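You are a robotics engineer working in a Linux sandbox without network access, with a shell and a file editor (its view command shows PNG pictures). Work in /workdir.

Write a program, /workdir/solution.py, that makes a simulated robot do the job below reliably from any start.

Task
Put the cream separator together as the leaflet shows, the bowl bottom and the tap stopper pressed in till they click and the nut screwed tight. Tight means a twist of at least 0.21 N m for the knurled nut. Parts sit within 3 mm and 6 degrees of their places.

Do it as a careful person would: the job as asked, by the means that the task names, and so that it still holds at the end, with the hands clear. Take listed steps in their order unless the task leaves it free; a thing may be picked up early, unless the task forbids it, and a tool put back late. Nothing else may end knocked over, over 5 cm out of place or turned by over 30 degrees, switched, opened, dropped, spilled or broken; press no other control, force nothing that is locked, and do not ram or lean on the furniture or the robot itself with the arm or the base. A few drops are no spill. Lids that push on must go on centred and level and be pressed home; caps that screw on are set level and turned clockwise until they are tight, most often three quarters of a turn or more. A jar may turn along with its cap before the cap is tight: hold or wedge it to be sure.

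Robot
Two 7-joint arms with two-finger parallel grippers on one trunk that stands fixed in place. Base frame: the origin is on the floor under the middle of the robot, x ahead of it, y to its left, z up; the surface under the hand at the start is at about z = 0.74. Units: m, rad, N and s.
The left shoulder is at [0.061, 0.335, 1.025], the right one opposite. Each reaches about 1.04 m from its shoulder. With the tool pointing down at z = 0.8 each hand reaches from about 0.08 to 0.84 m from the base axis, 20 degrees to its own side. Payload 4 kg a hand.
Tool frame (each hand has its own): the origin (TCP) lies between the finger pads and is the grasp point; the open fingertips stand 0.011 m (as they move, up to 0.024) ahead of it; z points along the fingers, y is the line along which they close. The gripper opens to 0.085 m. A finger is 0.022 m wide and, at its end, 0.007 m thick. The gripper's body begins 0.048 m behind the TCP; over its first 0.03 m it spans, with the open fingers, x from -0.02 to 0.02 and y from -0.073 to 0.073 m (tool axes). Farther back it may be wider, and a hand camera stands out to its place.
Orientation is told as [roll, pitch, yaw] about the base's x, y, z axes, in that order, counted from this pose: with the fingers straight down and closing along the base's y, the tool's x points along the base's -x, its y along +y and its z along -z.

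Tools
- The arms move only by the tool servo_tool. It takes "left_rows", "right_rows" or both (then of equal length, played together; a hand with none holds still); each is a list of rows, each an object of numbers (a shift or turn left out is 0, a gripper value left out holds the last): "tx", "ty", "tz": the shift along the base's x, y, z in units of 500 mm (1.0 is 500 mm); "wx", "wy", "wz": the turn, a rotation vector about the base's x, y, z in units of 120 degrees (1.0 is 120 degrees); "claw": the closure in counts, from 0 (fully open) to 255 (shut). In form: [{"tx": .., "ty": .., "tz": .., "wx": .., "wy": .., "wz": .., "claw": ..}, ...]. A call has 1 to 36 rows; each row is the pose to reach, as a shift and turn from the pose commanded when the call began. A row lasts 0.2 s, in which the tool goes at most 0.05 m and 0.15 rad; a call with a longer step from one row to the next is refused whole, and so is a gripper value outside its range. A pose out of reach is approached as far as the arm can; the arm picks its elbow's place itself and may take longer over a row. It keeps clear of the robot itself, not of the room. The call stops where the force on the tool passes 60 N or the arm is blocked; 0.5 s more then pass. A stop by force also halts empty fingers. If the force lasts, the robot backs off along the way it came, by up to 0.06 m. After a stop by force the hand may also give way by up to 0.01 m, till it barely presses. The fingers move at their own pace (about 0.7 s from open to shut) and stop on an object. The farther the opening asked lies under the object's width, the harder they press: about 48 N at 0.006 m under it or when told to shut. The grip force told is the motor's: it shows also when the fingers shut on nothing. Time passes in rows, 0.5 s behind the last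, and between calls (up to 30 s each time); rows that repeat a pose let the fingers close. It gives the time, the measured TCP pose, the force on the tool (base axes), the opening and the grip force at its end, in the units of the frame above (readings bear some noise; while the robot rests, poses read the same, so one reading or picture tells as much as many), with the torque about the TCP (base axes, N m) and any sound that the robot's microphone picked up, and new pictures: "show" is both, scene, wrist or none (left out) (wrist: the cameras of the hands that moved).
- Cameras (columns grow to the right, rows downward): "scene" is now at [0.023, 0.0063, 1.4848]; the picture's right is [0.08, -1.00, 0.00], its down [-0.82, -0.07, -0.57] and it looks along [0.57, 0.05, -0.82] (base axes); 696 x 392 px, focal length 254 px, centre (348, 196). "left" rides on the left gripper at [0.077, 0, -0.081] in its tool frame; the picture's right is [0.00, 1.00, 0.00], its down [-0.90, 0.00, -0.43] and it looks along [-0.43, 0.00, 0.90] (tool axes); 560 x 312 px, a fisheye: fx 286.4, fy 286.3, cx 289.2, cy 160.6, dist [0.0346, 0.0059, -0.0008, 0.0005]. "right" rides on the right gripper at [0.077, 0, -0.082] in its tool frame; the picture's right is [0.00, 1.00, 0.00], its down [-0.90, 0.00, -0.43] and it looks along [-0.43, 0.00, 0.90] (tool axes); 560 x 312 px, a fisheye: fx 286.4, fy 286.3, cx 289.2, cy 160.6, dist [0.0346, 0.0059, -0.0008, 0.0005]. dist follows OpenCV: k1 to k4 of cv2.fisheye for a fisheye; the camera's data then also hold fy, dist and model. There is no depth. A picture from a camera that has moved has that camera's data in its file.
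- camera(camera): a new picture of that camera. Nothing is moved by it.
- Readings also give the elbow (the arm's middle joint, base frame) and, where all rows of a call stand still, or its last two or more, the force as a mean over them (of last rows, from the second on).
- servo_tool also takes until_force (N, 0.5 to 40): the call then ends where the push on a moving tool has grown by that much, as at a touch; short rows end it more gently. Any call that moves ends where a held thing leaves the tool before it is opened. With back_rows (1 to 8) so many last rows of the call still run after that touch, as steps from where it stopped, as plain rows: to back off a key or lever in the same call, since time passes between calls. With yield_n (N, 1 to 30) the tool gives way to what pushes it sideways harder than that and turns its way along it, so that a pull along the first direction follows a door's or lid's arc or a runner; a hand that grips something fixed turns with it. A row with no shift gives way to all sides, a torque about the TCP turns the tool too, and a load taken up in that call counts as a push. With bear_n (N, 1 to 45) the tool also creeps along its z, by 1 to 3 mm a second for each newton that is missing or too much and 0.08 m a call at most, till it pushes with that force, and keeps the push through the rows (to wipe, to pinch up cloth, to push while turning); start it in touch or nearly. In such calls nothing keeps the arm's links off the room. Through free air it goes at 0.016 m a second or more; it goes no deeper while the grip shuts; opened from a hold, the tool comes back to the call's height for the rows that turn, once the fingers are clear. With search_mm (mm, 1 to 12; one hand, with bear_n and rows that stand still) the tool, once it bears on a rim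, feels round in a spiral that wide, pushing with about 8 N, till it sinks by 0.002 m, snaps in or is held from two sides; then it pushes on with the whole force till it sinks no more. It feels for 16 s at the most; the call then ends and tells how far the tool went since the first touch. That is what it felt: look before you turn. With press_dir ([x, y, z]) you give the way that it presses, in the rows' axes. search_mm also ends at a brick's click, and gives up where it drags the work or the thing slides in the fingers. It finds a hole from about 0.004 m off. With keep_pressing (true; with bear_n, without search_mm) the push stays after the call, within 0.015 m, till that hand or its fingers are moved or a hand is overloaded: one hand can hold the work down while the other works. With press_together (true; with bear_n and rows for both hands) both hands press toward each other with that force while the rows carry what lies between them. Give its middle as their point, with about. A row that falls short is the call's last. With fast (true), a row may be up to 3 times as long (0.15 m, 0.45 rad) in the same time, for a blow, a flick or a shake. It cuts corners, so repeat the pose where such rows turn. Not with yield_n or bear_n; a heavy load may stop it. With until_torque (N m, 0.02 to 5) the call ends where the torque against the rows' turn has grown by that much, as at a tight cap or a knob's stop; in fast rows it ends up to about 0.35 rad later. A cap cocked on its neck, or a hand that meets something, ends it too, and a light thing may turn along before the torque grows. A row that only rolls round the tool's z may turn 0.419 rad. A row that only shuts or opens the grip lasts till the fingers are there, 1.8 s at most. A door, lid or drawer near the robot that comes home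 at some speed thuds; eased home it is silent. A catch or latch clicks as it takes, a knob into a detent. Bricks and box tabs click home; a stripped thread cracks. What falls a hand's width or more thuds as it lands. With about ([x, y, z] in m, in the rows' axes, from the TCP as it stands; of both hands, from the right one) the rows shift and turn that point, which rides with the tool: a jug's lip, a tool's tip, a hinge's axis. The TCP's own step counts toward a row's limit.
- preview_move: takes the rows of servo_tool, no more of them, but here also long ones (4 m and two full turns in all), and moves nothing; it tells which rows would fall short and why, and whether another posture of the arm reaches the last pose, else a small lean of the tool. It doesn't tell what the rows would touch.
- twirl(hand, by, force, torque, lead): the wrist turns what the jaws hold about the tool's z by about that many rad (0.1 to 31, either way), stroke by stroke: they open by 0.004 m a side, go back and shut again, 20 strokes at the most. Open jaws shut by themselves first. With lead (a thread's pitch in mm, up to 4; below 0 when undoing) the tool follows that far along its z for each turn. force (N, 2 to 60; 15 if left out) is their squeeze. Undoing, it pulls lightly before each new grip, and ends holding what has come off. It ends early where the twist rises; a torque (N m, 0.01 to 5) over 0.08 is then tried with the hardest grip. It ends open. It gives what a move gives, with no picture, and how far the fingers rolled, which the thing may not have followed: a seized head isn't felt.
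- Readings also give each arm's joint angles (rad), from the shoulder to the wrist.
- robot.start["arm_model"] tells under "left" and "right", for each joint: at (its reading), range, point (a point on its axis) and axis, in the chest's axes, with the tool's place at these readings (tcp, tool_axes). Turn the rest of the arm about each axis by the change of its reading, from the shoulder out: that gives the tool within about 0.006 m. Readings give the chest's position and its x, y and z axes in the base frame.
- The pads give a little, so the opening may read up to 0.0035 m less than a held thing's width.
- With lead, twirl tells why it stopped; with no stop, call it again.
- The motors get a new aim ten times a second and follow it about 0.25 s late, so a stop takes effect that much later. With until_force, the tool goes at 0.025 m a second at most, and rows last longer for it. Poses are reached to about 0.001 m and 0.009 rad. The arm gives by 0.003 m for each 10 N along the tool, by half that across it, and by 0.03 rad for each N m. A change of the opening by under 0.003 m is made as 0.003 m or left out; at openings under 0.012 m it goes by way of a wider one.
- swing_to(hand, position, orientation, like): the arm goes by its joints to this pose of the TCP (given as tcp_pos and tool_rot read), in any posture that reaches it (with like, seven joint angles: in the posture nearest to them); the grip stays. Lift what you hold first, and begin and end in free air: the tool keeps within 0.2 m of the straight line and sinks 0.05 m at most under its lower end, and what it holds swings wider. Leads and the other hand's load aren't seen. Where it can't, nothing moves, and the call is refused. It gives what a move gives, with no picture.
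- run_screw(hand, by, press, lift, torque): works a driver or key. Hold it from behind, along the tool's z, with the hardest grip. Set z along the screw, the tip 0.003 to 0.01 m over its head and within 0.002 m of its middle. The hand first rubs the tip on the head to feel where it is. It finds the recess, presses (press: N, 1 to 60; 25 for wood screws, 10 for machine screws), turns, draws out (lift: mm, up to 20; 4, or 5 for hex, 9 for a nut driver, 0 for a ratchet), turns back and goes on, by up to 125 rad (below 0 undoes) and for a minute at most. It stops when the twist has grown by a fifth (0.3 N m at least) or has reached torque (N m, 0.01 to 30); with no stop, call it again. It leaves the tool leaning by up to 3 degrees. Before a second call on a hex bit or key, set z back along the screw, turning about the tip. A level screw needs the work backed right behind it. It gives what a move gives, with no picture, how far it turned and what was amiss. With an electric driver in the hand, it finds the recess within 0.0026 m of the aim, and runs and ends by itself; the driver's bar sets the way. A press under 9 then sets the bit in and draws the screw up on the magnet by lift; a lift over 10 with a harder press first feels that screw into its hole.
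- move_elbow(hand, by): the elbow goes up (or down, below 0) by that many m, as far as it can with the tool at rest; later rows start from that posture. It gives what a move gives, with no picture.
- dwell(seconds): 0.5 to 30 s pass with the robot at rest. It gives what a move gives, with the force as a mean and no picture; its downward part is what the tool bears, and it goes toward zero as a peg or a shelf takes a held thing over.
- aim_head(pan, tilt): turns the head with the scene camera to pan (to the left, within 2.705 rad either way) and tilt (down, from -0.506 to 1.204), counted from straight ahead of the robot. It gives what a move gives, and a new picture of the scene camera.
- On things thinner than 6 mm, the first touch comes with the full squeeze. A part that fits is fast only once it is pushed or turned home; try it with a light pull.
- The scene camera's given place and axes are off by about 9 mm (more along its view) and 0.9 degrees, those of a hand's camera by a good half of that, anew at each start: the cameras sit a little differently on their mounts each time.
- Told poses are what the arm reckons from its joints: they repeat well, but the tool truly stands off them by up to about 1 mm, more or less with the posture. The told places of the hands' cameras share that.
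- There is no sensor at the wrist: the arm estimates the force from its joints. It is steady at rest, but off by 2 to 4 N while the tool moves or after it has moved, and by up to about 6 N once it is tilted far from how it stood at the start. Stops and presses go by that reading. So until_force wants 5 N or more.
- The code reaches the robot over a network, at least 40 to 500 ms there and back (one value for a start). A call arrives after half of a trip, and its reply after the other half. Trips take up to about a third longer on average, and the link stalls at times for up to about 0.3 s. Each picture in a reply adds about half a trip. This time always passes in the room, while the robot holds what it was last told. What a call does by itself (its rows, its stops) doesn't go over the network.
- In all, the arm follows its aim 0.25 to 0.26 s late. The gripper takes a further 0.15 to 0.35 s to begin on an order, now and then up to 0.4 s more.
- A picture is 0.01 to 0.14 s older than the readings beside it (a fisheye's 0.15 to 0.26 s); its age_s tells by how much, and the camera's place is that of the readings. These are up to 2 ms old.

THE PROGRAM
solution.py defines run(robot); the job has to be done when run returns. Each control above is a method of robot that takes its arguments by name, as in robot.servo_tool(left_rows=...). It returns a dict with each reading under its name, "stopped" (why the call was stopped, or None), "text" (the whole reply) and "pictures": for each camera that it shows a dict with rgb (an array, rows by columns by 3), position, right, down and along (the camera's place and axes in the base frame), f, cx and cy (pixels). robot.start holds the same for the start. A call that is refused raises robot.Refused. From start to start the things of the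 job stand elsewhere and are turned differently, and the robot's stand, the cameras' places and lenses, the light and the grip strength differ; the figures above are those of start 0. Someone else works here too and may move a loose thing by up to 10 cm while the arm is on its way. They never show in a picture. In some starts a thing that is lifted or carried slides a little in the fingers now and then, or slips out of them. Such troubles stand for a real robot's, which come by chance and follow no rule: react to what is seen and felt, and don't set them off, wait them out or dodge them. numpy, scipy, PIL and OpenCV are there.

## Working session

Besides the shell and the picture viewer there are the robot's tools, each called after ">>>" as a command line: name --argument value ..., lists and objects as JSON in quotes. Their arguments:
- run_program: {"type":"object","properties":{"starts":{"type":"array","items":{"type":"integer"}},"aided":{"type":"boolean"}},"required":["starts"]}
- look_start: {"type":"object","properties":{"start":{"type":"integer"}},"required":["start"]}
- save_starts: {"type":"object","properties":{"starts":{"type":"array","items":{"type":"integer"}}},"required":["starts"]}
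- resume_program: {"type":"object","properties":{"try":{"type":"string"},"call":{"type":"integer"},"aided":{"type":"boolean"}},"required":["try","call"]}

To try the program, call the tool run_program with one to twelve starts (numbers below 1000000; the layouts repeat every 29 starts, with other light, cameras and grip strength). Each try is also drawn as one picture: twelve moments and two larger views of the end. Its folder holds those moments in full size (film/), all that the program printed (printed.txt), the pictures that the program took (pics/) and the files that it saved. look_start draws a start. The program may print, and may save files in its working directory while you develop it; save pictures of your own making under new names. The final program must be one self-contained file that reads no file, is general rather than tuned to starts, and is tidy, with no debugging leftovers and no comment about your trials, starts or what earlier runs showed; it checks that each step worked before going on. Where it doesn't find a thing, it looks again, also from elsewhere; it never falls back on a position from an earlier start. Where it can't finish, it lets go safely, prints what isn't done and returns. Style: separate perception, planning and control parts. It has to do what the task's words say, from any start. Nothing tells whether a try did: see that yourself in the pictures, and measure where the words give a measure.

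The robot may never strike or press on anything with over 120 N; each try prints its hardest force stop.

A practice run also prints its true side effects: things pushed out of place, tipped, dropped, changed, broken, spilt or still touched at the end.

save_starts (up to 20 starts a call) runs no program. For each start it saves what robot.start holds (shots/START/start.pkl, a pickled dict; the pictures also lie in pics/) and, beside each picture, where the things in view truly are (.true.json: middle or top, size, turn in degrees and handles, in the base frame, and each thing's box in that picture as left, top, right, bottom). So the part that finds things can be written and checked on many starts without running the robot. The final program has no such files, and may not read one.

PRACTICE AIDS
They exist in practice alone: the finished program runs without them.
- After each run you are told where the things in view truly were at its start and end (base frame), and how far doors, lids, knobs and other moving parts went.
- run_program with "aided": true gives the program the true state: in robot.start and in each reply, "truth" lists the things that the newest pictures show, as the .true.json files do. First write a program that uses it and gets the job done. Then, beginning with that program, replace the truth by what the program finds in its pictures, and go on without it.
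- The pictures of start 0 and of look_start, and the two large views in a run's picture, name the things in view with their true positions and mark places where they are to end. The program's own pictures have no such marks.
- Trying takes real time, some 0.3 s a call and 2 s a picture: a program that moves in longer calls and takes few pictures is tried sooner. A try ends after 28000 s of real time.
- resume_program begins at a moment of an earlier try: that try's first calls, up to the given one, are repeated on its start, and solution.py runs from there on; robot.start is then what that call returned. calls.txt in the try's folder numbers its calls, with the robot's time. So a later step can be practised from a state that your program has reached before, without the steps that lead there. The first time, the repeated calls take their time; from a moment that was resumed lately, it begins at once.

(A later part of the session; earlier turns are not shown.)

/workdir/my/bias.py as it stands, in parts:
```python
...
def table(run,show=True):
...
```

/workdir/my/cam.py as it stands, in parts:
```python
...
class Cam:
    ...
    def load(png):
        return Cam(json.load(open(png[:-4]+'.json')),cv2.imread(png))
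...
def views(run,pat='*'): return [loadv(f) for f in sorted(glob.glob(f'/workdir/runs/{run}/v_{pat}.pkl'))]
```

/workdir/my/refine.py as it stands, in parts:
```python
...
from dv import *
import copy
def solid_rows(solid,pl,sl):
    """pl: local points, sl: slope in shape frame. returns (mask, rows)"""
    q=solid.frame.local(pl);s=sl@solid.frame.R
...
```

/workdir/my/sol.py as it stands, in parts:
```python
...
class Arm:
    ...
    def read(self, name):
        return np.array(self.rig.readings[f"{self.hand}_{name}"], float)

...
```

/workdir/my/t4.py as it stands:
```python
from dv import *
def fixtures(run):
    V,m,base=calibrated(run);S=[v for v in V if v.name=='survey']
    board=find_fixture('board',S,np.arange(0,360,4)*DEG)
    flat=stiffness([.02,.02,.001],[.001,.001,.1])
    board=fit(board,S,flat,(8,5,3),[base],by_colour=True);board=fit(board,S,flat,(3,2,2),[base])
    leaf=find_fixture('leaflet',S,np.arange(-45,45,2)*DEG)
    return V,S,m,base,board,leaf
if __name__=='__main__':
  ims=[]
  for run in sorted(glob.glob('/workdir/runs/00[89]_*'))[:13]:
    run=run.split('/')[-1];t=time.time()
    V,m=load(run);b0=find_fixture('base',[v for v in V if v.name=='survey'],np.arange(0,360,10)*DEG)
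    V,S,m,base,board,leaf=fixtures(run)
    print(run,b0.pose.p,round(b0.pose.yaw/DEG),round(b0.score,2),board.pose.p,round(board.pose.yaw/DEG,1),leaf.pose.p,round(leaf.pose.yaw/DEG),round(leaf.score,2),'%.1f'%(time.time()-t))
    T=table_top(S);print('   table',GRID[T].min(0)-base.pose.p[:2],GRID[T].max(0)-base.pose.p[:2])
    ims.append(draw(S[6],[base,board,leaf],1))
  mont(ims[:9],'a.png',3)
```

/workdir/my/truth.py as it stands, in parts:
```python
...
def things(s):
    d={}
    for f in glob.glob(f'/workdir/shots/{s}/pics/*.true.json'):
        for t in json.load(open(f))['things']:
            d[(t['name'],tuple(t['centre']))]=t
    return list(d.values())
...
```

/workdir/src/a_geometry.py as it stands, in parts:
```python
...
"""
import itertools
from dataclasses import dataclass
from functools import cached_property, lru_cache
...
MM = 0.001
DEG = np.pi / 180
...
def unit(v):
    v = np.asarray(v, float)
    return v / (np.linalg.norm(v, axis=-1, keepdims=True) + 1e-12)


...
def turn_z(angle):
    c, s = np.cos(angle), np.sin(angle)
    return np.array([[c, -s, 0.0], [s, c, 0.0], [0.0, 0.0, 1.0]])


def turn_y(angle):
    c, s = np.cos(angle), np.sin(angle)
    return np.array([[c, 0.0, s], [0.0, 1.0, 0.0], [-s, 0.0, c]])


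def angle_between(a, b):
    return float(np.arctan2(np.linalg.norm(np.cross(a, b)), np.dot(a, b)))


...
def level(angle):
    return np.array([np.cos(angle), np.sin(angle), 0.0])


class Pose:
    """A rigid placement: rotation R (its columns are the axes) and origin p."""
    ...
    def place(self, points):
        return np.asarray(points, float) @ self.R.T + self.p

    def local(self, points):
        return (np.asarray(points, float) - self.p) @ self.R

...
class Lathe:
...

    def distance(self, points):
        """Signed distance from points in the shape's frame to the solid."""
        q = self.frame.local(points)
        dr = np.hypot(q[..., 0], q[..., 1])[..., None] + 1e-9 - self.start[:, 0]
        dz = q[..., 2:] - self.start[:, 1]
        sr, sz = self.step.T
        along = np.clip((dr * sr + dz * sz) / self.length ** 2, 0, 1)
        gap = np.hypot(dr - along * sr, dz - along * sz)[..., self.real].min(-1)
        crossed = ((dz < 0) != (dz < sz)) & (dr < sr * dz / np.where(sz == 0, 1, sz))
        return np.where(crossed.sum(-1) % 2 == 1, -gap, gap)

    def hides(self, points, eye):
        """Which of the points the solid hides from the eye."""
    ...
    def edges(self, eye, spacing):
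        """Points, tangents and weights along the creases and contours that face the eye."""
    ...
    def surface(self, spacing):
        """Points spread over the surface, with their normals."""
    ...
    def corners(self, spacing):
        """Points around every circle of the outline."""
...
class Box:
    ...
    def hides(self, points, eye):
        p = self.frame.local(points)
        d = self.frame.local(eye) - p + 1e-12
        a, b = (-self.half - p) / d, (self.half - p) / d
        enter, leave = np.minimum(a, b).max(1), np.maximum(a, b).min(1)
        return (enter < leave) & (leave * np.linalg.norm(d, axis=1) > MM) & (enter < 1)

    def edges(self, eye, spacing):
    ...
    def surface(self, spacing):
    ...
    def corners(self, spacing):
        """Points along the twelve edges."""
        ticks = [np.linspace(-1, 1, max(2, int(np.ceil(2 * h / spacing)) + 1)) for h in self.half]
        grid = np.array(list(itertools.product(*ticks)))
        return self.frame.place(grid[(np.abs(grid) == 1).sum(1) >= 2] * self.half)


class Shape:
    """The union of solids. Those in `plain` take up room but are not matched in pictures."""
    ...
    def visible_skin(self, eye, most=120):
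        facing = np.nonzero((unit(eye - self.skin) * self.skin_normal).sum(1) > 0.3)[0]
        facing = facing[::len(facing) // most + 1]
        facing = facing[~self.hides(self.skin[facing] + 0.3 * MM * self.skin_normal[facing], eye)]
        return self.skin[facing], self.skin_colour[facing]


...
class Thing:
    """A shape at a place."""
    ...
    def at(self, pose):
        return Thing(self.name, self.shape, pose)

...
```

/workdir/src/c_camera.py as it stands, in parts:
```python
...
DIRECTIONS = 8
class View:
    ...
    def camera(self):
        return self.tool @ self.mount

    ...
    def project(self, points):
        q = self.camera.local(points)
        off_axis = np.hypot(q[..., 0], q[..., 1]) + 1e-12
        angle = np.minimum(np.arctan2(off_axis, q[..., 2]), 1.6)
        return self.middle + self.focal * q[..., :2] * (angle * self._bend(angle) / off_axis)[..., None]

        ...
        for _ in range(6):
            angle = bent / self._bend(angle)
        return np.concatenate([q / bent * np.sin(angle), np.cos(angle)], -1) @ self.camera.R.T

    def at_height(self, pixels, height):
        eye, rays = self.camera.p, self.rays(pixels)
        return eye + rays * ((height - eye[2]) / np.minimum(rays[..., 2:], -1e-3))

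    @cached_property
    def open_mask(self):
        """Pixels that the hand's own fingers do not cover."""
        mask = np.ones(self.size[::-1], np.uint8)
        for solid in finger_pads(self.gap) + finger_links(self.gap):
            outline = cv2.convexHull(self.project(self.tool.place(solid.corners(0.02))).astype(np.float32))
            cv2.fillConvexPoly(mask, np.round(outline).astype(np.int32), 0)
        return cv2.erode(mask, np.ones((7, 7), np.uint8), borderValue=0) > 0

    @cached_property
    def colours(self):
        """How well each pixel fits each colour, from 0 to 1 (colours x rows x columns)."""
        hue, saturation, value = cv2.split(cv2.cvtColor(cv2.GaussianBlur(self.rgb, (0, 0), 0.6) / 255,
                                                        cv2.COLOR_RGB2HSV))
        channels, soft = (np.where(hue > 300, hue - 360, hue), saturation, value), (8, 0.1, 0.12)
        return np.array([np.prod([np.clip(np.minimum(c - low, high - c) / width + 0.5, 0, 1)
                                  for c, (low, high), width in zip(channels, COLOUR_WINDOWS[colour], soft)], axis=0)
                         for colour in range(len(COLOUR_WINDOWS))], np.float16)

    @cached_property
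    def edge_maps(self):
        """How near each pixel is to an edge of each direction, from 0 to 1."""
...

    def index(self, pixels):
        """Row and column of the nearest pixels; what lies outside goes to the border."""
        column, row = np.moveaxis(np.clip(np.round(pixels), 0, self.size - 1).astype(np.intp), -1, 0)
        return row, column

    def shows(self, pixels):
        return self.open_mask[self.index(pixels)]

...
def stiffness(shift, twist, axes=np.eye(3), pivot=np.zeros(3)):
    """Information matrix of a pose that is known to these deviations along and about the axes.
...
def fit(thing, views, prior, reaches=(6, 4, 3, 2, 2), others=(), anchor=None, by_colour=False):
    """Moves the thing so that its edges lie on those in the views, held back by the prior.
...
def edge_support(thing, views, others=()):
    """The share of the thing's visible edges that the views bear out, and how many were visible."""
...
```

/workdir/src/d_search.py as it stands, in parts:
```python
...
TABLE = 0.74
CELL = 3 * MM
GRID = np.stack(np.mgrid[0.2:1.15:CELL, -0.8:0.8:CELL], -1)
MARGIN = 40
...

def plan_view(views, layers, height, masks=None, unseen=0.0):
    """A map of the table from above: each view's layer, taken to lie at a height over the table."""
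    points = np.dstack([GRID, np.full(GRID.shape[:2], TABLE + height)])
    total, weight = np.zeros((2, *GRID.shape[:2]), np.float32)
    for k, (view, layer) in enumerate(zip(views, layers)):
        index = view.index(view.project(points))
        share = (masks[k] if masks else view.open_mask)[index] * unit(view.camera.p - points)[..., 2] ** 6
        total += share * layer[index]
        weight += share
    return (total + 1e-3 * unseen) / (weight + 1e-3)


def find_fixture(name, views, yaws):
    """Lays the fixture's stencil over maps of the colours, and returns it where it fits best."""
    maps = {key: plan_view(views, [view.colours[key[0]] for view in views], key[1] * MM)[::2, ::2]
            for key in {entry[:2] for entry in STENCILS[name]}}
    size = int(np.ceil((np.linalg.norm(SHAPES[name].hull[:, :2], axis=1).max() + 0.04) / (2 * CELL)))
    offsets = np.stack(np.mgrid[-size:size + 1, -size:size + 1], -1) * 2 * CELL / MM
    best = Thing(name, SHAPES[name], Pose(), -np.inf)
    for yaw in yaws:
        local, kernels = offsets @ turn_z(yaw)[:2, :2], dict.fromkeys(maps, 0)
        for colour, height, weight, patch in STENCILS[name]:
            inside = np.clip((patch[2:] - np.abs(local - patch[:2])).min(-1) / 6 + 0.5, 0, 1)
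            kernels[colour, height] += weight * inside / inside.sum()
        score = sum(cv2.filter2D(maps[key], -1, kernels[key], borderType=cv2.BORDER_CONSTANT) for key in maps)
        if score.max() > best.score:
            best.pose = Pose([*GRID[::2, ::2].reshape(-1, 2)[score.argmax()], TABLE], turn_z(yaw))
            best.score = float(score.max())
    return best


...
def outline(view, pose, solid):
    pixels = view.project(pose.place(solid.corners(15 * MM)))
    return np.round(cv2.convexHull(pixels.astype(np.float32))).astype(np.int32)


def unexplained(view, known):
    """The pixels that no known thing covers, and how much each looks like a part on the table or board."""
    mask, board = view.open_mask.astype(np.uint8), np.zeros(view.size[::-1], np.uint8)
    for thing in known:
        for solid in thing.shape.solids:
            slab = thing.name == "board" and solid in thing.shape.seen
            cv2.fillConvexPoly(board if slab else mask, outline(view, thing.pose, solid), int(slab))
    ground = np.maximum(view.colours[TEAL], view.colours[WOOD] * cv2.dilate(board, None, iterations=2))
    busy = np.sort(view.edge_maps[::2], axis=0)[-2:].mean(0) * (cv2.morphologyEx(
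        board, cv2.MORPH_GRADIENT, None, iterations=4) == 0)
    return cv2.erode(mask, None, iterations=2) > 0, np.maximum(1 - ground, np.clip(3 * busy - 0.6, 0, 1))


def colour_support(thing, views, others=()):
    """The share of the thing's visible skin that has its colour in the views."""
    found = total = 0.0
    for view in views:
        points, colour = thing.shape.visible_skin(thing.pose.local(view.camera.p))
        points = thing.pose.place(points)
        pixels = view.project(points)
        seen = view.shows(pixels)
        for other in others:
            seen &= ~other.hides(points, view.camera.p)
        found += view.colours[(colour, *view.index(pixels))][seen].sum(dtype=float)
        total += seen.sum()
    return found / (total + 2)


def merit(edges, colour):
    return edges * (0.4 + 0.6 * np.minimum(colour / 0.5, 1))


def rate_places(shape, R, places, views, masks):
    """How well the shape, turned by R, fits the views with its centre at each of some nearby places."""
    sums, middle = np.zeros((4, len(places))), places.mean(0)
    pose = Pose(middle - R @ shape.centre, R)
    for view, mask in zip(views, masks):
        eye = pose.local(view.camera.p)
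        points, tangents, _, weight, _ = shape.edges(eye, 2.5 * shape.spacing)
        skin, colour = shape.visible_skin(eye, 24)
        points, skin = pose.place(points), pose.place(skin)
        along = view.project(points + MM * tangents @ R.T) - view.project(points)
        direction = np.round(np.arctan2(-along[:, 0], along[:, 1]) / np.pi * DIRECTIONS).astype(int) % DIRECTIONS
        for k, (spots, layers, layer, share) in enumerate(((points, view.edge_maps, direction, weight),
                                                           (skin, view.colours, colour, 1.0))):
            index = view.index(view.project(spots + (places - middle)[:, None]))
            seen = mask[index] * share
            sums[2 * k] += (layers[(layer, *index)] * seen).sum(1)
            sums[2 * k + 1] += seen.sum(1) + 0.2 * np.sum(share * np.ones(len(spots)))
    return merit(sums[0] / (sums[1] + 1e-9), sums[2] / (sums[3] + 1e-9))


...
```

View /workdir/runs/017_start4/film.png

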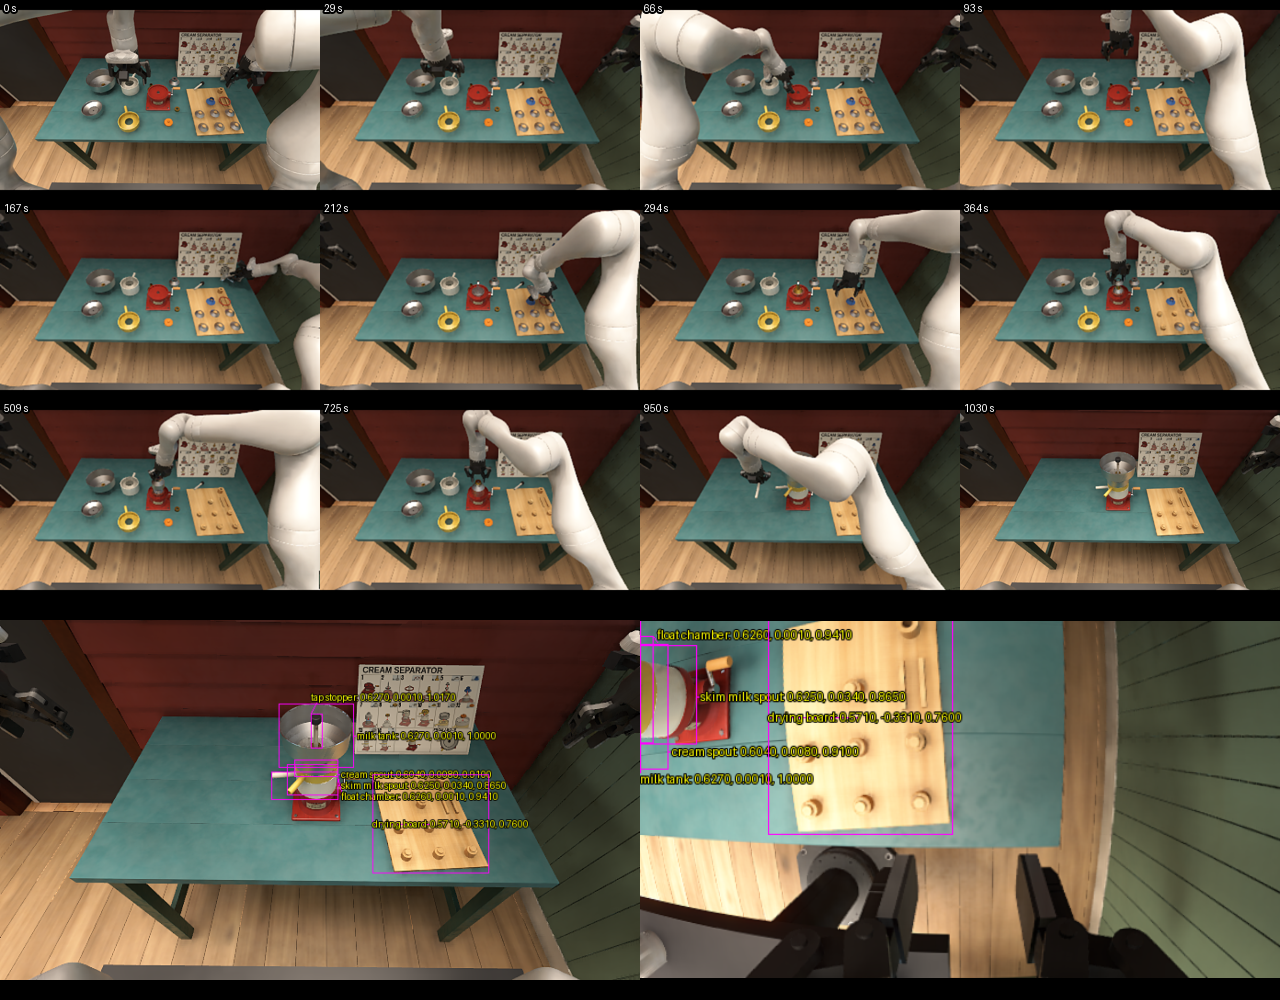

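```bash
cd /workdir; ls pics start0/pics my/l1 my/scenes; cat shots/4/pics/000_scene.true.json | head -c 1500
```

```text
my/l1

my/scenes:
008_start14.pkl
008_start14_ref.pkl
009_start0.pkl
009_start0_ref.pkl
009_start1.pkl
009_start10.pkl
009_start10_ref.pkl
009_start11.pkl
009_start11_ref.pkl
009_start1_ref.pkl
009_start2.pkl
009_start2_ref.pkl
009_start3.pkl
009_start3_ref.pkl
009_start4.pkl
009_start4_ref.pkl
009_start5.pkl
009_start5_ref.pkl
009_start6.pkl
009_start6_ref.pkl
009_start7.pkl
009_start7_ref.pkl
009_start8.pkl
009_start8_ref.pkl
009_start9.pkl
009_start9_ref.pkl

pics:

start0/pics:
000_left.json
000_left.png
000_right.json
000_right.png
000_scene.json
000_scene.png
{"time_s": 0.0, "things": [{"name": "rubber ring", "centre": [0.62, -0.418, 0.762], "size": [0.072, 0.072, 0.005], "yaw": -86.0, "tilt": 0, "foot_top_z": [0.76, 0.765], "box": [476, 188, 502, 209]}, {"name": "milk distributor", "centre": [0.734, 0.048, 0.765], "size": [0.054, 0.054, 0.05], "yaw": -112.0, "tilt": 0, "foot_top_z": [0.74, 0.79], "box": [321, 160, 332, 176]}, {"name": "cone disc", "centre": [0.433, -0.25, 0.77], "size": [0.056, 0.056, 0.016], "yaw": -86.0, "tilt": 0, "foot_top_z": [0.761, 0.778], "box": [431, 246, 454, 266]}, {"name": "cone disc", "centre": [0.439, -0.34, 0.77], "size": [0.056, 0.056, 0.016], "yaw": -86.0, "tilt": 0, "foot_top_z": [0.761, 0.778], "box": [466, 244, 489, 264]}, {"name": "cone disc", "centre": [0.445, -0.43, 0.77], "size": [0.056, 0.056, 0.016], "yaw": -86.0, "tilt": 0, "foot_top_z": [0.761, 0.778], "box": [500, 242, 524, 262]}, {"name": "cone disc", "centre": [0.521, -0.244, 0.77], "size": [0.056, 0.056, 0.016], "yaw": -86.0, "tilt": 0, "foot_top_z": [0.761, 0.778], "box": [424, 218, 445, 236]}, {"name": "cone disc", "centre": [0.527, -0.334, 0.77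], "size": [0.056, 0.056, 0.016], "yaw": -86.0, "tilt": 0, "foot_top_z": [0.761, 0.778], "box": [456, 216, 478, 234]}, {"name": "cone disc", "centre": [0.533, -0.424, 0.77], "size": [0.056, 0.056, 0.016], "yaw": -86.0, "tilt": 0, "foot_top_z": [0.761, 0.778], "box": [489, 215, 511, 233]}, {"name": "necked disc", "centre": [0.614, -0.328, 0.776], "size": [0.056, 0.056, 0.028], "yaw": -86.0,
```

```bash
cd /workdir; cp -r src my/src_v1; python3 - <<'E'
import re
p='src/a_geometry.py';s=open(p).read()
s=s.replace("import itertools\nfrom dataclasses","import copy\nimport itertools\nfrom dataclasses")
s=s.replace('''    def distance(self, points):
        return np.min([s.distance(points) for s in self.solids], axis=0)
''','''    @cached_property
    def body(self):
        """The shape without what sticks out from it sideways."""
        return self if self.symmetric else Shape(self.seen[:1])

    @cached_property
    def dense(self):
        """Points all over the surface, at most 2 mm apart."""
        return np.vstack([points for s in self.solids for points in (s.surface(2 * MM)[0], s.corners(2 * MM))])

    def distance(self, points):
        return np.min([s.distance(points) for s in self.solids], axis=0)
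''')
open(p,'w').write(s)

p='src/c_camera.py';s=open(p).read()
s=s.replace('''    def index(self, pixels):
''','''    def masked(self, hidden):
        """The same view with some more pixels counted as covered."""
        view = copy.copy(self)
        view.colours, view.edge_maps, view.open_mask = self.colours, self.edge_maps, self.open_mask & ~hidden
        return view

    def index(self, pixels):
''')
open(p,'w').write(s)

p='src/d_search.py';s=open(p).read()
a=s.index('def plan_view');b=s.index('def find_fixture')
s=s[:a]+'''def cell_of(points):
    """Row and column of the map under the points."""
    return tuple(np.clip(np.round((points[:, :2] - GRID[0, 0]) / CELL).astype(int), 0, np.array(GRID.shape[:2]) - 1).T)


def near_cells(point, radius):
    return np.linalg.norm(GRID - point[:2], axis=2) < radius


def plan_view(views, layers, height, unseen=0.0):
    """A map of the table from above: each view's layer, taken to lie at a height over the table."""
    points = np.dstack([GRID, np.full(GRID.shape[:2], TABLE + height)])
    total, weight = np.zeros((2, *GRID.shape[:2]), np.float32)
    for view, layer in zip(views, layers):
        index = view.index(view.project(points))
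        share = view.open_mask[index] * unit(view.camera.p - points)[..., 2] ** 6
        total += share * layer[index]
        weight += share
    return (total + 1e-3 * unseen) / (weight + 1e-3)


'''+s[b:]
a=s.index('def unexplained');b=s.index('def colour_support')
s=s[:a]+'''def unexplained(view, known):
    """The view without the known things, and how much each pixel looks like a part on the table or board."""
    covered, board = np.zeros((2, *view.size[::-1]), np.uint8)
    for thing in known:
        for solid in thing.shape.solids:
            slab = thing.name == "board" and solid in thing.shape.seen
            cv2.fillConvexPoly(board if slab else covered, outline(view, thing.pose, solid), 1)
    ground = np.maximum(view.colours[TEAL], view.colours[WOOD] * cv2.dilate(board, None, iterations=2))
    busy = np.sort(view.edge_maps[::2], axis=0)[-2:].mean(0) * (cv2.morphologyEx(
        board, cv2.MORPH_GRADIENT, None, iterations=4) == 0)
    hidden = cv2.dilate(covered | ~view.open_mask, None, iterations=2) > 0
    return view.masked(hidden), np.maximum(1 - ground, np.clip(3 * busy - 0.6, 0, 1))


def without_edges(view, known):
    """The view without the edges of the known things."""
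    eye, told = view.camera.p, np.zeros(view.size[::-1], np.uint8)
    for thing in known:
        points, tangents, *_ = thing.shape.edges(thing.pose.local(eye), 3 * MM)
        points, along = thing.pose.place(points), tangents @ thing.pose.R.T * max(2 * MM, thing.shape.radius / 25)
        seen = ~np.any([other.hides(points, eye) for other in known if other is not thing], axis=0)
        strokes = view.project(np.stack([points - along, points + along], 1)[seen])
        cv2.polylines(told, list(np.round(strokes).astype(np.int32)), False, 1, 3)
    return view.masked(told > 0)


'''+s[b:]
a=s.index('def rate_places')
s=s[:a]+'''def rate_places(shape, R, places, views):
    """How well the shape, turned by R, fits the views with its centre at each of some nearby places."""
    sums, middle = np.zeros((4, len(places))), places.mean(0)
    pose = Pose(middle - R @ shape.centre, R)
    for view in views:
        eye = pose.local(view.camera.p)
        points, tangents, _, weight, _ = shape.edges(eye, 2.5 * shape.spacing)
        skin, colour = shape.visible_skin(eye, 24)
        points, skin = pose.place(points), pose.place(skin)
        along = view.project(points + MM * tangents @ R.T) - view.project(points)
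        direction = np.round(np.arctan2(-along[:, 0], along[:, 1]) / np.pi * DIRECTIONS).astype(int) % DIRECTIONS
        for k, (spots, layers, layer, share) in enumerate(((points, view.edge_maps, direction, weight),
                                                           (skin, view.colours, colour, 1.0))):
            index = view.index(view.project(spots + (places - middle)[:, None]))
            seen = view.open_mask[index] * share
            sums[2 * k] += (layers[(layer, *index)] * seen).sum(1)
            sums[2 * k + 1] += seen.sum(1) + 0.2 * np.sum(share * np.ones(len(spots)))
    return merit(sums[0] / (sums[1] + 1e-9), sums[2] / (sums[3] + 1e-9))


def orientations(shape, tilts):
    for tilt in tilts:
        count = max(1, round(2 * np.pi * shape.radius * np.sin(tilt * DEG) / (7 * MM)))
        for yaw in np.arange(count) * 2 * np.pi / count:
            yield turn_z(yaw) @ turn_y(tilt * DEG)


def best_views(views, point, radius, count):
    """The numbers of the views that show most of the surroundings of a point, and from steeply above."""
    around = point + 0.7 * radius * np.array([level(angle) for angle in range(6)])
    worth = [(view.shows(view.project(around)).mean() + 1e-3) * unit(view.camera.p - point)[2] ** 3
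             / np.linalg.norm(view.camera.p - point) for view in views]
    return [k for k in np.argsort(worth)[::-1][:count] if worth[k] >= 0.15 * max(worth)]


def judge(thing, views, others):
    """Scores the thing by how well the views bear it out."""
    thing.score = float(merit(edge_support(thing, views, others)[0], colour_support(thing, views, others)))
    return thing


def clashes(thing, others, depth=9 * MM):
    near = [o for o in others if np.linalg.norm(o.centre - thing.centre) < o.shape.radius + thing.shape.radius]
    hull = thing.pose.place(thing.shape.hull)
    return hull[:, 2].min() < TABLE - depth or any(other.distance(hull).min() < -depth for other in near)


def underside(shape, R):
    """The cells that the turned shape covers, counted from its centre, and how far it reaches down in each."""
    points = (shape.dense - shape.centre) @ R.T
    points = points[np.argsort(points[:, 2])]
    cells = np.round(points[:, :2] * 0.9 / CELL).astype(int)
    _, lowest = np.unique(cells @ (1000, 1), return_index=True)
    return cells[lowest], -points[lowest, 2]


class OpenGround:
    """Where a part may lie on the table or the board: wherever the views show something unexplained."""

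    def __init__(self, views, known, region):
        self.views, odd = zip(*(unexplained(view, known) for view in views))
        clutter = cv2.GaussianBlur(plan_view(self.views, odd, 12 * MM, unseen=0.4), (0, 0), 1)
        clutter = cv2.morphologyEx(clutter, cv2.MORPH_OPEN, None)
        self.region, self.clutter = region, np.pad(clutter, MARGIN)
        self.clearance = cv2.distanceTransform((clutter < 0.6).astype(np.uint8), cv2.DIST_L2, 3) * CELL

    def places(self, shape, R):
        cells = np.argwhere(self.region & (self.clearance < 0.7 * shape.radius))
        footprint, depth = underside(shape, R)
        spots = cells[:, None] + footprint[::len(footprint) // 60 + 1] + MARGIN
        seeds = GRID[tuple(cells[self.clutter[spots[..., 0], spots[..., 1]].mean(1) > 0.6].T)]
        return np.vstack([np.c_[seeds, np.full(len(seeds), TABLE + floor + depth.max())] for floor in (0, 10 * MM)])


class Ledges:
    """Where a part may lie on, in or half under the known things."""

    def __init__(self, views, known, region):
        self.views = [without_edges(view, known) for view in views]
        top, taken = np.full(GRID.shape[:2], TABLE), np.zeros(GRID.shape[:2], np.uint8)
        for thing in known:
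            if thing.name != "leaflet":
                points = thing.pose.place(thing.shape.dense)
                np.maximum.at(top, cell_of(points), points[:, 2])
                taken[cell_of(points)] |= thing.name != "board"
        cells = np.argwhere(region & (cv2.dilate(taken, None, iterations=3) > 0))
        self.cells, self.top = cells[cells.sum(1) % 2 == 0], np.pad(top, MARGIN, constant_values=TABLE)

    def places(self, shape, R):
        footprint, depth = underside(shape, R)
        some = slice(None, None, len(footprint) // 400 + 1)
        spots = self.cells[:, None] + footprint[some] + MARGIN
        resting = (self.top[spots[..., 0], spots[..., 1]] + depth[some]).max(1)
        seeds, low = GRID[tuple(self.cells.T)], TABLE + 10 * MM + depth.max()
        beneath = (resting > low + 0.03) & (shape.radius < 0.04)
        return np.vstack([np.c_[seeds, resting], np.c_[seeds, np.full(len(seeds), low)][beneath]])


def with_spout(thing, views, others):
    """The thing, turned about its own axis to where the views show its spout."""
    spout = Thing(thing.name, Shape(thing.shape.seen[1:]), thing.pose)
    poses = [thing.pose @ Pose(R=turn_z(angle)) for angle in np.arange(0, 360, 6) * DEG]
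    poses.sort(key=lambda pose: -colour_support(spout.at(pose), views, others))
    fits = [fit(thing.at(pose), views, stiffness(3 * MM, 0.06), others=others) for pose in poses[:6]]
    return max(fits, key=lambda found: judge(spout.at(found.pose), views, others).score)


def search(name, views, known, ground, tilts):
    """Candidates for a loose part, tried in the given tilts at the places that the ground allows."""
    shape, hits, found, tried = SHAPES[name].body, [], [], []
    for R in orientations(shape, tilts):
        places = ground.places(shape, R)
        while len(places):
            in_tile = (np.abs(places - places[0] - (0.04, 0, 0)) < (0.06, 0.06, 0.05)).all(1)
            tile, places = places[in_tile], places[~in_tile]
            near = [ground.views[k] for k in best_views(ground.views, tile.mean(0), shape.radius, 3)]
            rating = rate_places(shape, R, tile, near)
            hits.append((rating.max(), Pose(tile[rating.argmax()] - R @ shape.centre, R)))
    for _, pose in sorted(hits, key=lambda hit: -hit[0]):
        thing = Thing(name, shape, pose)
        twins = [other for other in tried if np.linalg.norm(thing.centre - other.centre) < 0.03]
        if len(tried) < 16 and len(twins) < 8 and sum(
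                angle_between(pose.axis, twin.pose.axis) < 30 * DEG for twin in twins) < 3:
            tried.append(thing)
            chosen = best_views(ground.views, thing.centre, shape.radius, 4)
            near = [views[k] for k in chosen]
            thing = fit(thing, near, stiffness(6 * MM, 0.15), others=known)
            if not clashes(thing, known):
                fresh = judge(thing, [ground.views[k] for k in chosen], known).score
                judge(thing, near, known).score = min(thing.score, 1.25 * fresh)
                found.append((thing, near))
    if not found:
        return None
    thing, near = max(found, key=lambda pair: pair[0].score)
    if shape is not SHAPES[name]:
        thing.pose = with_spout(Thing(name, SHAPES[name], thing.pose), near, known).pose
    return Thing(name, SHAPES[name], thing.pose, thing.score)
'''
open(p,'w').write(s)
E
cat my/t6.py; cat my/t6.log | tail -30 | cut -c1-250
```

```text
from t4 import *
ORDER=[('milk tank',[0]),('float chamber',[0]),('skim milk spout',[0]),('cream spout',[0]),('bowl hood',[0,12]),('milk distributor',[0,20]),('milk float',[0]),('tap stopper',[93,82,104]),('bowl bottom',[106,117]),('knurled nut',[0])]
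def scene(run,verbose=True):
    V,S,m,base,board,leaf=fixtures(run);tr=truth(V)
    known=[base,board,leaf];region=table_top(S);out=run
    for nm,xy,z in [('cone disc',p,21.5) for p in DISC_PEGS]+[('necked disc',NECKED_PEG,21.5),('rubber ring',(44,-90),20)]:
        t=Thing(nm,SHAPES[nm],Pose(board.pose.place(np.array([*xy,z])*MM)))
        t=judge(fit(t,S,stiffness(.003,.03),(4,3,2,2),[k for k in known if k is not board]),S,[k for k in known if k is not board]);known.append(t);out+=' %.2f'%t.score
    if verbose:print(out)
    out=''
    for nm,tilts in ORDER:
        t0=time.time();c=search(nm,S,known,region,tilts,(0.0,) if 'spout' in nm or 'tank' in nm or 'chamber' in nm else (0,0.01))
        if not c: out+=f' | {nm[-6:]} NONE';continue
        b=c[0];known.append(b);T=[np.linalg.norm(np.array(x['centre'])-b.centre)*1000 for x in tr if x['name']==nm]
        r=[x.score for x in c if np.linalg.norm(x.centre-b.centre)>0.02]
        out+=f" | {nm[-6:]} {b.score:.2f}/{(r or [0])[0]:.2f} e{(T or [-1])[0]:.0f} t{b.pose.tilt/DEG:.0f} {time.time()-t0:.0f}s"
    if verbose:print(out,flush=True)
    return V,S,m,known
def one(run):
    V,S,m,known=scene(run)
    pickle.dump(([(t.name,t.pose.p,t.pose.R) for t in known],{h:(m[h].p,m[h].R) for h in m}),open(f'/workdir/my/scenes/{run}.pkl','wb'))
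if __name__=='__main__':
    import multiprocessing as mp,os
    os.makedirs('scenes',exist_ok=True);cv2.setNumThreads(1)
    runs=[r.split('/')[-1] for r in sorted(glob.glob('/workdir/runs/00[89]_*'))][:int(sys.argv[1])]
    with mp.Pool(2) as p:p.map(one,runs,1)
008_start14 0.77 0.72 0.72 0.71 0.70 0.70 0.75 0.69
 | k tank 0.72/0.21 e2 t1 1s | hamber 0.74/0.42 e1 t2 1s |  spout 0.85/0.75 e2 t0 6s |  spout 0.84/0.74 e11 t1 4s | l hood 0.70/0.20 e1 t1 2s | ibutor 0.74/0.15 e3 t0 2s |  float 0.69/0.32 e2 t1 1s | topper 0.83/0.39 e-1 t79 5s | bottom 0.63/0.26 e2 
009_start0 0.79 0.72 0.76 0.76 0.71 0.77 0.79 0.74
 | k tank 0.75/0.24 e1 t0 2s | hamber 0.75/0.46 e1 t1 1s |  spout 0.90/0.80 e1 t0 8s |  spout 0.87/0.79 e9 t0 6s | l hood 0.69/0.27 e1 t11 2s | ibutor 0.79/0.23 e1 t0 2s |  float 0.67/0.36 e1 t2 1s | topper 0.86/0.45 e-1 t95 7s | bottom 0.68/0.39 e1 
009_start1 0.75 0.72 0.78 0.72 0.70 0.79 0.78 0.75
 | k tank 0.71/0.21 e1 t1 2s | hamber 0.74/0.38 e1 t1 1s |  spout 0.86/0.73 e1 t0 7s |  spout 0.84/0.73 e10 t1 4s | l hood 0.77/0.26 e1 t1 2s | ibutor 0.79/0.32 e1 t0 2s |  float 0.70/0.16 e1 t2 1s | topper 0.81/0.41 e-1 t95 5s | bottom 0.67/0.27 e1 
009_start10 0.63 0.67 0.67 0.67 0.61 0.62 0.70 0.57
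 | k tank 0.65/0.23 e1 t1 2s | hamber 0.64/0.39 e5 t1 1s |  spout 0.82/0.73 e1 t0 7s |  spout 0.77/0.65 e11 t1 5s | l hood 0.72/0.23 e1 t1 2s | ibutor 0.67/0.29 e0 t1 2s |  float 0.59/0.13 e1 t1 1s | topper 0.77/0.48 e-1 t97 5s | bottom 0.56/0.25 e3 
009_start11 0.77 0.75 0.74 0.75 0.67 0.74 0.76 0.71
 | k tank 0.74/0.19 e1 t0 2s | hamber 0.78/0.46 e1 t1 1s |  spout 0.86/0.75 e2 t0 7s |  spout 0.85/0.74 e11 t1 5s | l hood 0.69/0.16 e1 t1 2s | ibutor 0.76/0.25 e2 t1 2s |  float 0.70/0.17 e1 t1 1s | topper 0.86/0.34 e-1 t86 5s | bottom 0.42/0.25 e1 
009_start2 0.78 0.75 0.76 0.79 0.76 0.75 0.76 0.71
 | k tank 0.71/0.27 e2 t1 2s | hamber 0.78/0.38 e1 t2 1s |  spout 0.80/0.75 e1 t0 8s |  spout 0.82/0.75 e9 t1 6s | l hood 0.70/0.20 e0 t0 2s | ibutor 0.77/0.33 e1 t0 2s |  float 0.65/0.18 e1 t1 1s | topper 0.90/0.35 e-1 t79 6s | bottom 0.68/0.29 e1 t
009_start3 0.76 0.76 0.76 0.74 0.74 0.73 0.76 0.70
 | k tank 0.67/0.16 e1 t1 1s | hamber 0.76/0.40 e0 t1 1s |  spout 0.86/0.78 e2 t0 6s |  spout 0.87/0.76 e9 t1 4s | l hood 0.71/0.22 e2 t8 2s | ibutor 0.68/0.29 e2 t0 2s |  float 0.66/0.13 e1 t2 1s | topper 0.88/0.28 e-1 t86 5s | bottom 0.65/0.23 e2 t
009_start4 0.82 0.69 0.81 0.74 0.62 0.72 0.78 0.73
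 | k tank 0.64/0.18 e1 t1 2s | hamber 0.75/0.40 e2 t1 1s |  spout 0.83/0.77 e3 t0 9s |  spout 0.80/0.71 e10 t1 6s | l hood 0.76/0.34 e2 t0 2s | ibutor 0.75/0.30 e3 t1 2s |  float 0.64/0.14 e2 t5 1s | topper 0.74/0.43 e-1 t92 6s | bottom 0.65/0.38 e3 
009_start5 0.72 0.65 0.76 0.69 0.58 0.74 0.77 0.68
 | k tank 0.67/0.23 e1 t1 2s | hamber 0.75/0.42 e2 t2 1s |  spout 0.88/0.81 e1 t0 8s |  spout 0.81/0.77 e10 t1 5s | l hood 0.71/0.20 e1 t11 2s | ibutor 0.74/0.18 e1 t0 2s |  float 0.69/0.21 e2 t1 1s | topper 0.85/0.28 e-1 t79 6s | bottom 0.57/0.24 e3
009_start6 0.67 0.55 0.67 0.63 0.53 0.67 0.68 0.53
 | k tank 0.55/0.19 e2 t1 2s | hamber 0.63/0.39 e3 t4 1s |  spout 0.80/0.68 e2 t0 8s |  spout 0.70/0.66 e10 t3 6s | l hood 0.65/0.24 e2 t0 2s | ibutor 0.65/0.26 e2 t15 2s |  float 0.58/0.19 e1 t0 1s | topper 0.78/0.35 e-1 t87 7s | bottom 0.54/0.26 e1
009_start7 0.76 0.61 0.68 0.72 0.64 0.63 0.73 0.62
 | k tank 0.66/0.19 e3 t1 2s | hamber 0.72/0.42 e2 t2 1s |  spout 0.87/0.77 e1 t0 7s |  spout 0.82/0.77 e10 t0 5s | l hood 0.63/0.23 e1 t13 2s | ibutor 0.78/0.32 e1 t0 2s |  float 0.61/0.38 e1 t2 1s | topper 0.79/0.36 e-1 t87 6s | bottom 0.52/0.34 e0
009_start8 0.72 0.71 0.69 0.70 0.67 0.70 0.74 0.64
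 | k tank 0.65/0.24 e3 t2 1s | hamber 0.69/0.39 e2 t1 1s |  spout 0.84/0.75 e1 t0 7s |  spout 0.75/0.67 e9 t1 5s | l hood 0.67/0.26 e2 t0 2s | ibutor 0.67/0.28 e3 t0 2s |  float 0.69/0.12 e3 t2 1s | topper 0.86/0.51 e-1 t86 7s | bottom 0.67/0.29 e2 t
009_start9 0.69 0.64 0.64 0.65 0.50 0.62 0.71 0.60
 | k tank 0.71/0.16 e2 t1 2s | hamber 0.71/0.38 e1 t2 1s |  spout 0.86/0.78 e1 t0 8s |  spout 0.79/0.70 e10 t1 5s | l hood 0.61/0.16 e2 t2 2s | ibutor 0.71/0.21 e1 t16 2s |  float 0.61/0.20 e2 t2 1s | topper 0.87/0.25 e-1 t86 5s | bottom 0.56/0.23 e2
```

```bash
cd /workdir; python3 - <<'E'
import pickle,numpy as np
np.set_printoptions(precision=1,suppress=True)
for s in (2,4,5,7):
    F,m=pickle.load(open(f'runs/017_start{s}/fits.pkl','rb'));I={f[1]['n']:f[1] for f in F if f[0]=='view'}
    last=None
    for f in F:
        if f[0]=='view' and f[1]['truth']:
            t=[(t['centre'],t['tilt'],t['foot_top_z'],t['size']) for t in f[1]['truth'] if t['name']=='rubber ring']
            if t and t!=last: print(s,f[1]['n'],t);last=t
        elif f[0] in('held','seat') and f[2][0]=='rubber ring': print('    ',f[0],f[1],(f[2][1]+f[2][2][:,2]*0.0027)*1000,np.degrees(np.arccos(f[2][2][2,2])).round(1),round(f[2][3],2))
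E
```

```text
2 7 [([0.521, -0.285, 0.762], 0, [0.76, 0.765], [0.072, 0.072, 0.005])]
2 189 [([0.522, -0.277, 0.807], 2, [0.803, 0.81], [0.072, 0.072, 0.005])]
     held [189] [ 521.1 -284.2  803.7] 2.5 0.52
2 193 [([0.531, 0.095, 0.868], 2, [0.864, 0.871], [0.072, 0.072, 0.005])]
     held [193] [525.2 100.5 864.4] 0.5 0.49
2 199 [([0.531, 0.094, 0.847], 6, [0.84, 0.854], [0.072, 0.072, 0.005])]
     seat [199, 202] [524.8 100.9 845.1] 1.9 0.58
2 226 [([0.53, 0.094, 0.847], 7, [0.84, 0.854], [0.072, 0.072, 0.005])]
2 242 [([0.531, 0.094, 0.847], 7, [0.839, 0.854], [0.072, 0.072, 0.005])]
2 250 [([0.531, 0.094, 0.847], 6, [0.84, 0.854], [0.072, 0.072, 0.005])]
2 258 [([0.531, 0.093, 0.847], 7, [0.839, 0.854], [0.072, 0.072, 0.005])]
4 7 [([0.62, -0.418, 0.762], 0, [0.76, 0.765], [0.072, 0.072, 0.005])]
4 114 [([0.619, -0.411, 0.809], 2, [0.805, 0.812], [0.072, 0.072, 0.005])]
     held [114] [ 620.3 -413.4  807.5] 1.7 0.73
4 117 [([0.623, 0.001, 0.866], 0, [0.863, 0.868], [0.072, 0.072, 0.005])]
     held [117] [625.2   0.8 864.5] 0.1 0.67
4 123 [([0.624, 0.0, 0.846], 2, [0.842, 0.85], [0.072, 0.072, 0.005])]
     seat [123, 126] [624.    0.6 845.8] 1.4 0.74
4 336 [([0.625, 0.0, 0.845], 0, [0.842, 0.847], [0.072, 0.072, 0.005])]
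5 7 [([0.506, -0.447, 0.762], 0, [0.76, 0.765], [0.072, 0.072, 0.005])]
5 218 [([0.506, -0.44, 0.808], 1, [0.805, 0.811], [0.072, 0.072, 0.005])]
     held [218] [ 506.8 -442.6  806.8] 1.0 0.7
5 221 [([0.523, -0.049, 0.866], 1, [0.863, 0.869], [0.072, 0.072, 0.005])]
     held [221] [525.  -49.4 864.8] 0.2 0.62
5 227 [([0.524, -0.05, 0.846], 2, [0.842, 0.85], [0.072, 0.072, 0.005])]
     seat [227, 230] [524.1 -50.2 845.4] 2.2 0.7
5 501 [([0.524, -0.05, 0.845], 0, [0.842, 0.847], [0.072, 0.072, 0.005])]
7 7 [([0.561, -0.403, 0.762], 0, [0.76, 0.765], [0.072, 0.072, 0.005])]
7 116 [([0.562, -0.408, 0.809], 2, [0.805, 0.813], [0.072, 0.072, 0.005])]
     held [116] [ 561.7 -403.9  806.7] 0.4 0.51
7 121 [([0.582, -0.416, 0.76], 12, [0.748, 0.772], [0.072, 0.072, 0.005])]
     held [121] [575.5   0.2 864.9] 0.6 0.16
7 179 [([0.589, -0.41, 0.805], 12, [0.794, 0.816], [0.072, 0.072, 0.005])]
     held [179] [ 588.8 -413.8  802.5] 10.5 0.56
7 182 [([0.572, 0.003, 0.867], 1, [0.864, 0.871], [0.072, 0.072, 0.005])]
     held [182] [574.7   0.4 864.8] 0.5 0.6
7 188 [([0.573, 0.001, 0.847], 4, [0.841, 0.852], [0.072, 0.072, 0.005])]
7 191 [([0.573, 0.001, 0.847], 3, [0.841, 0.852], [0.072, 0.072, 0.005])]
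     seat [188, 191] [575.3  -0.2 845.4] 0.2 0.45
7 235 [([0.575, 0.0, 0.845], 0, [0.842, 0.847], [0.072, 0.072, 0.005])]
7 399 [([0.576, 0.0, 0.845], 0, [0.842, 0.847], [0.072, 0.072, 0.005])]
7 445 [([0.576, -0.001, 0.845], 0, [0.842, 0.847], [0.072, 0.072, 0.005])]
```

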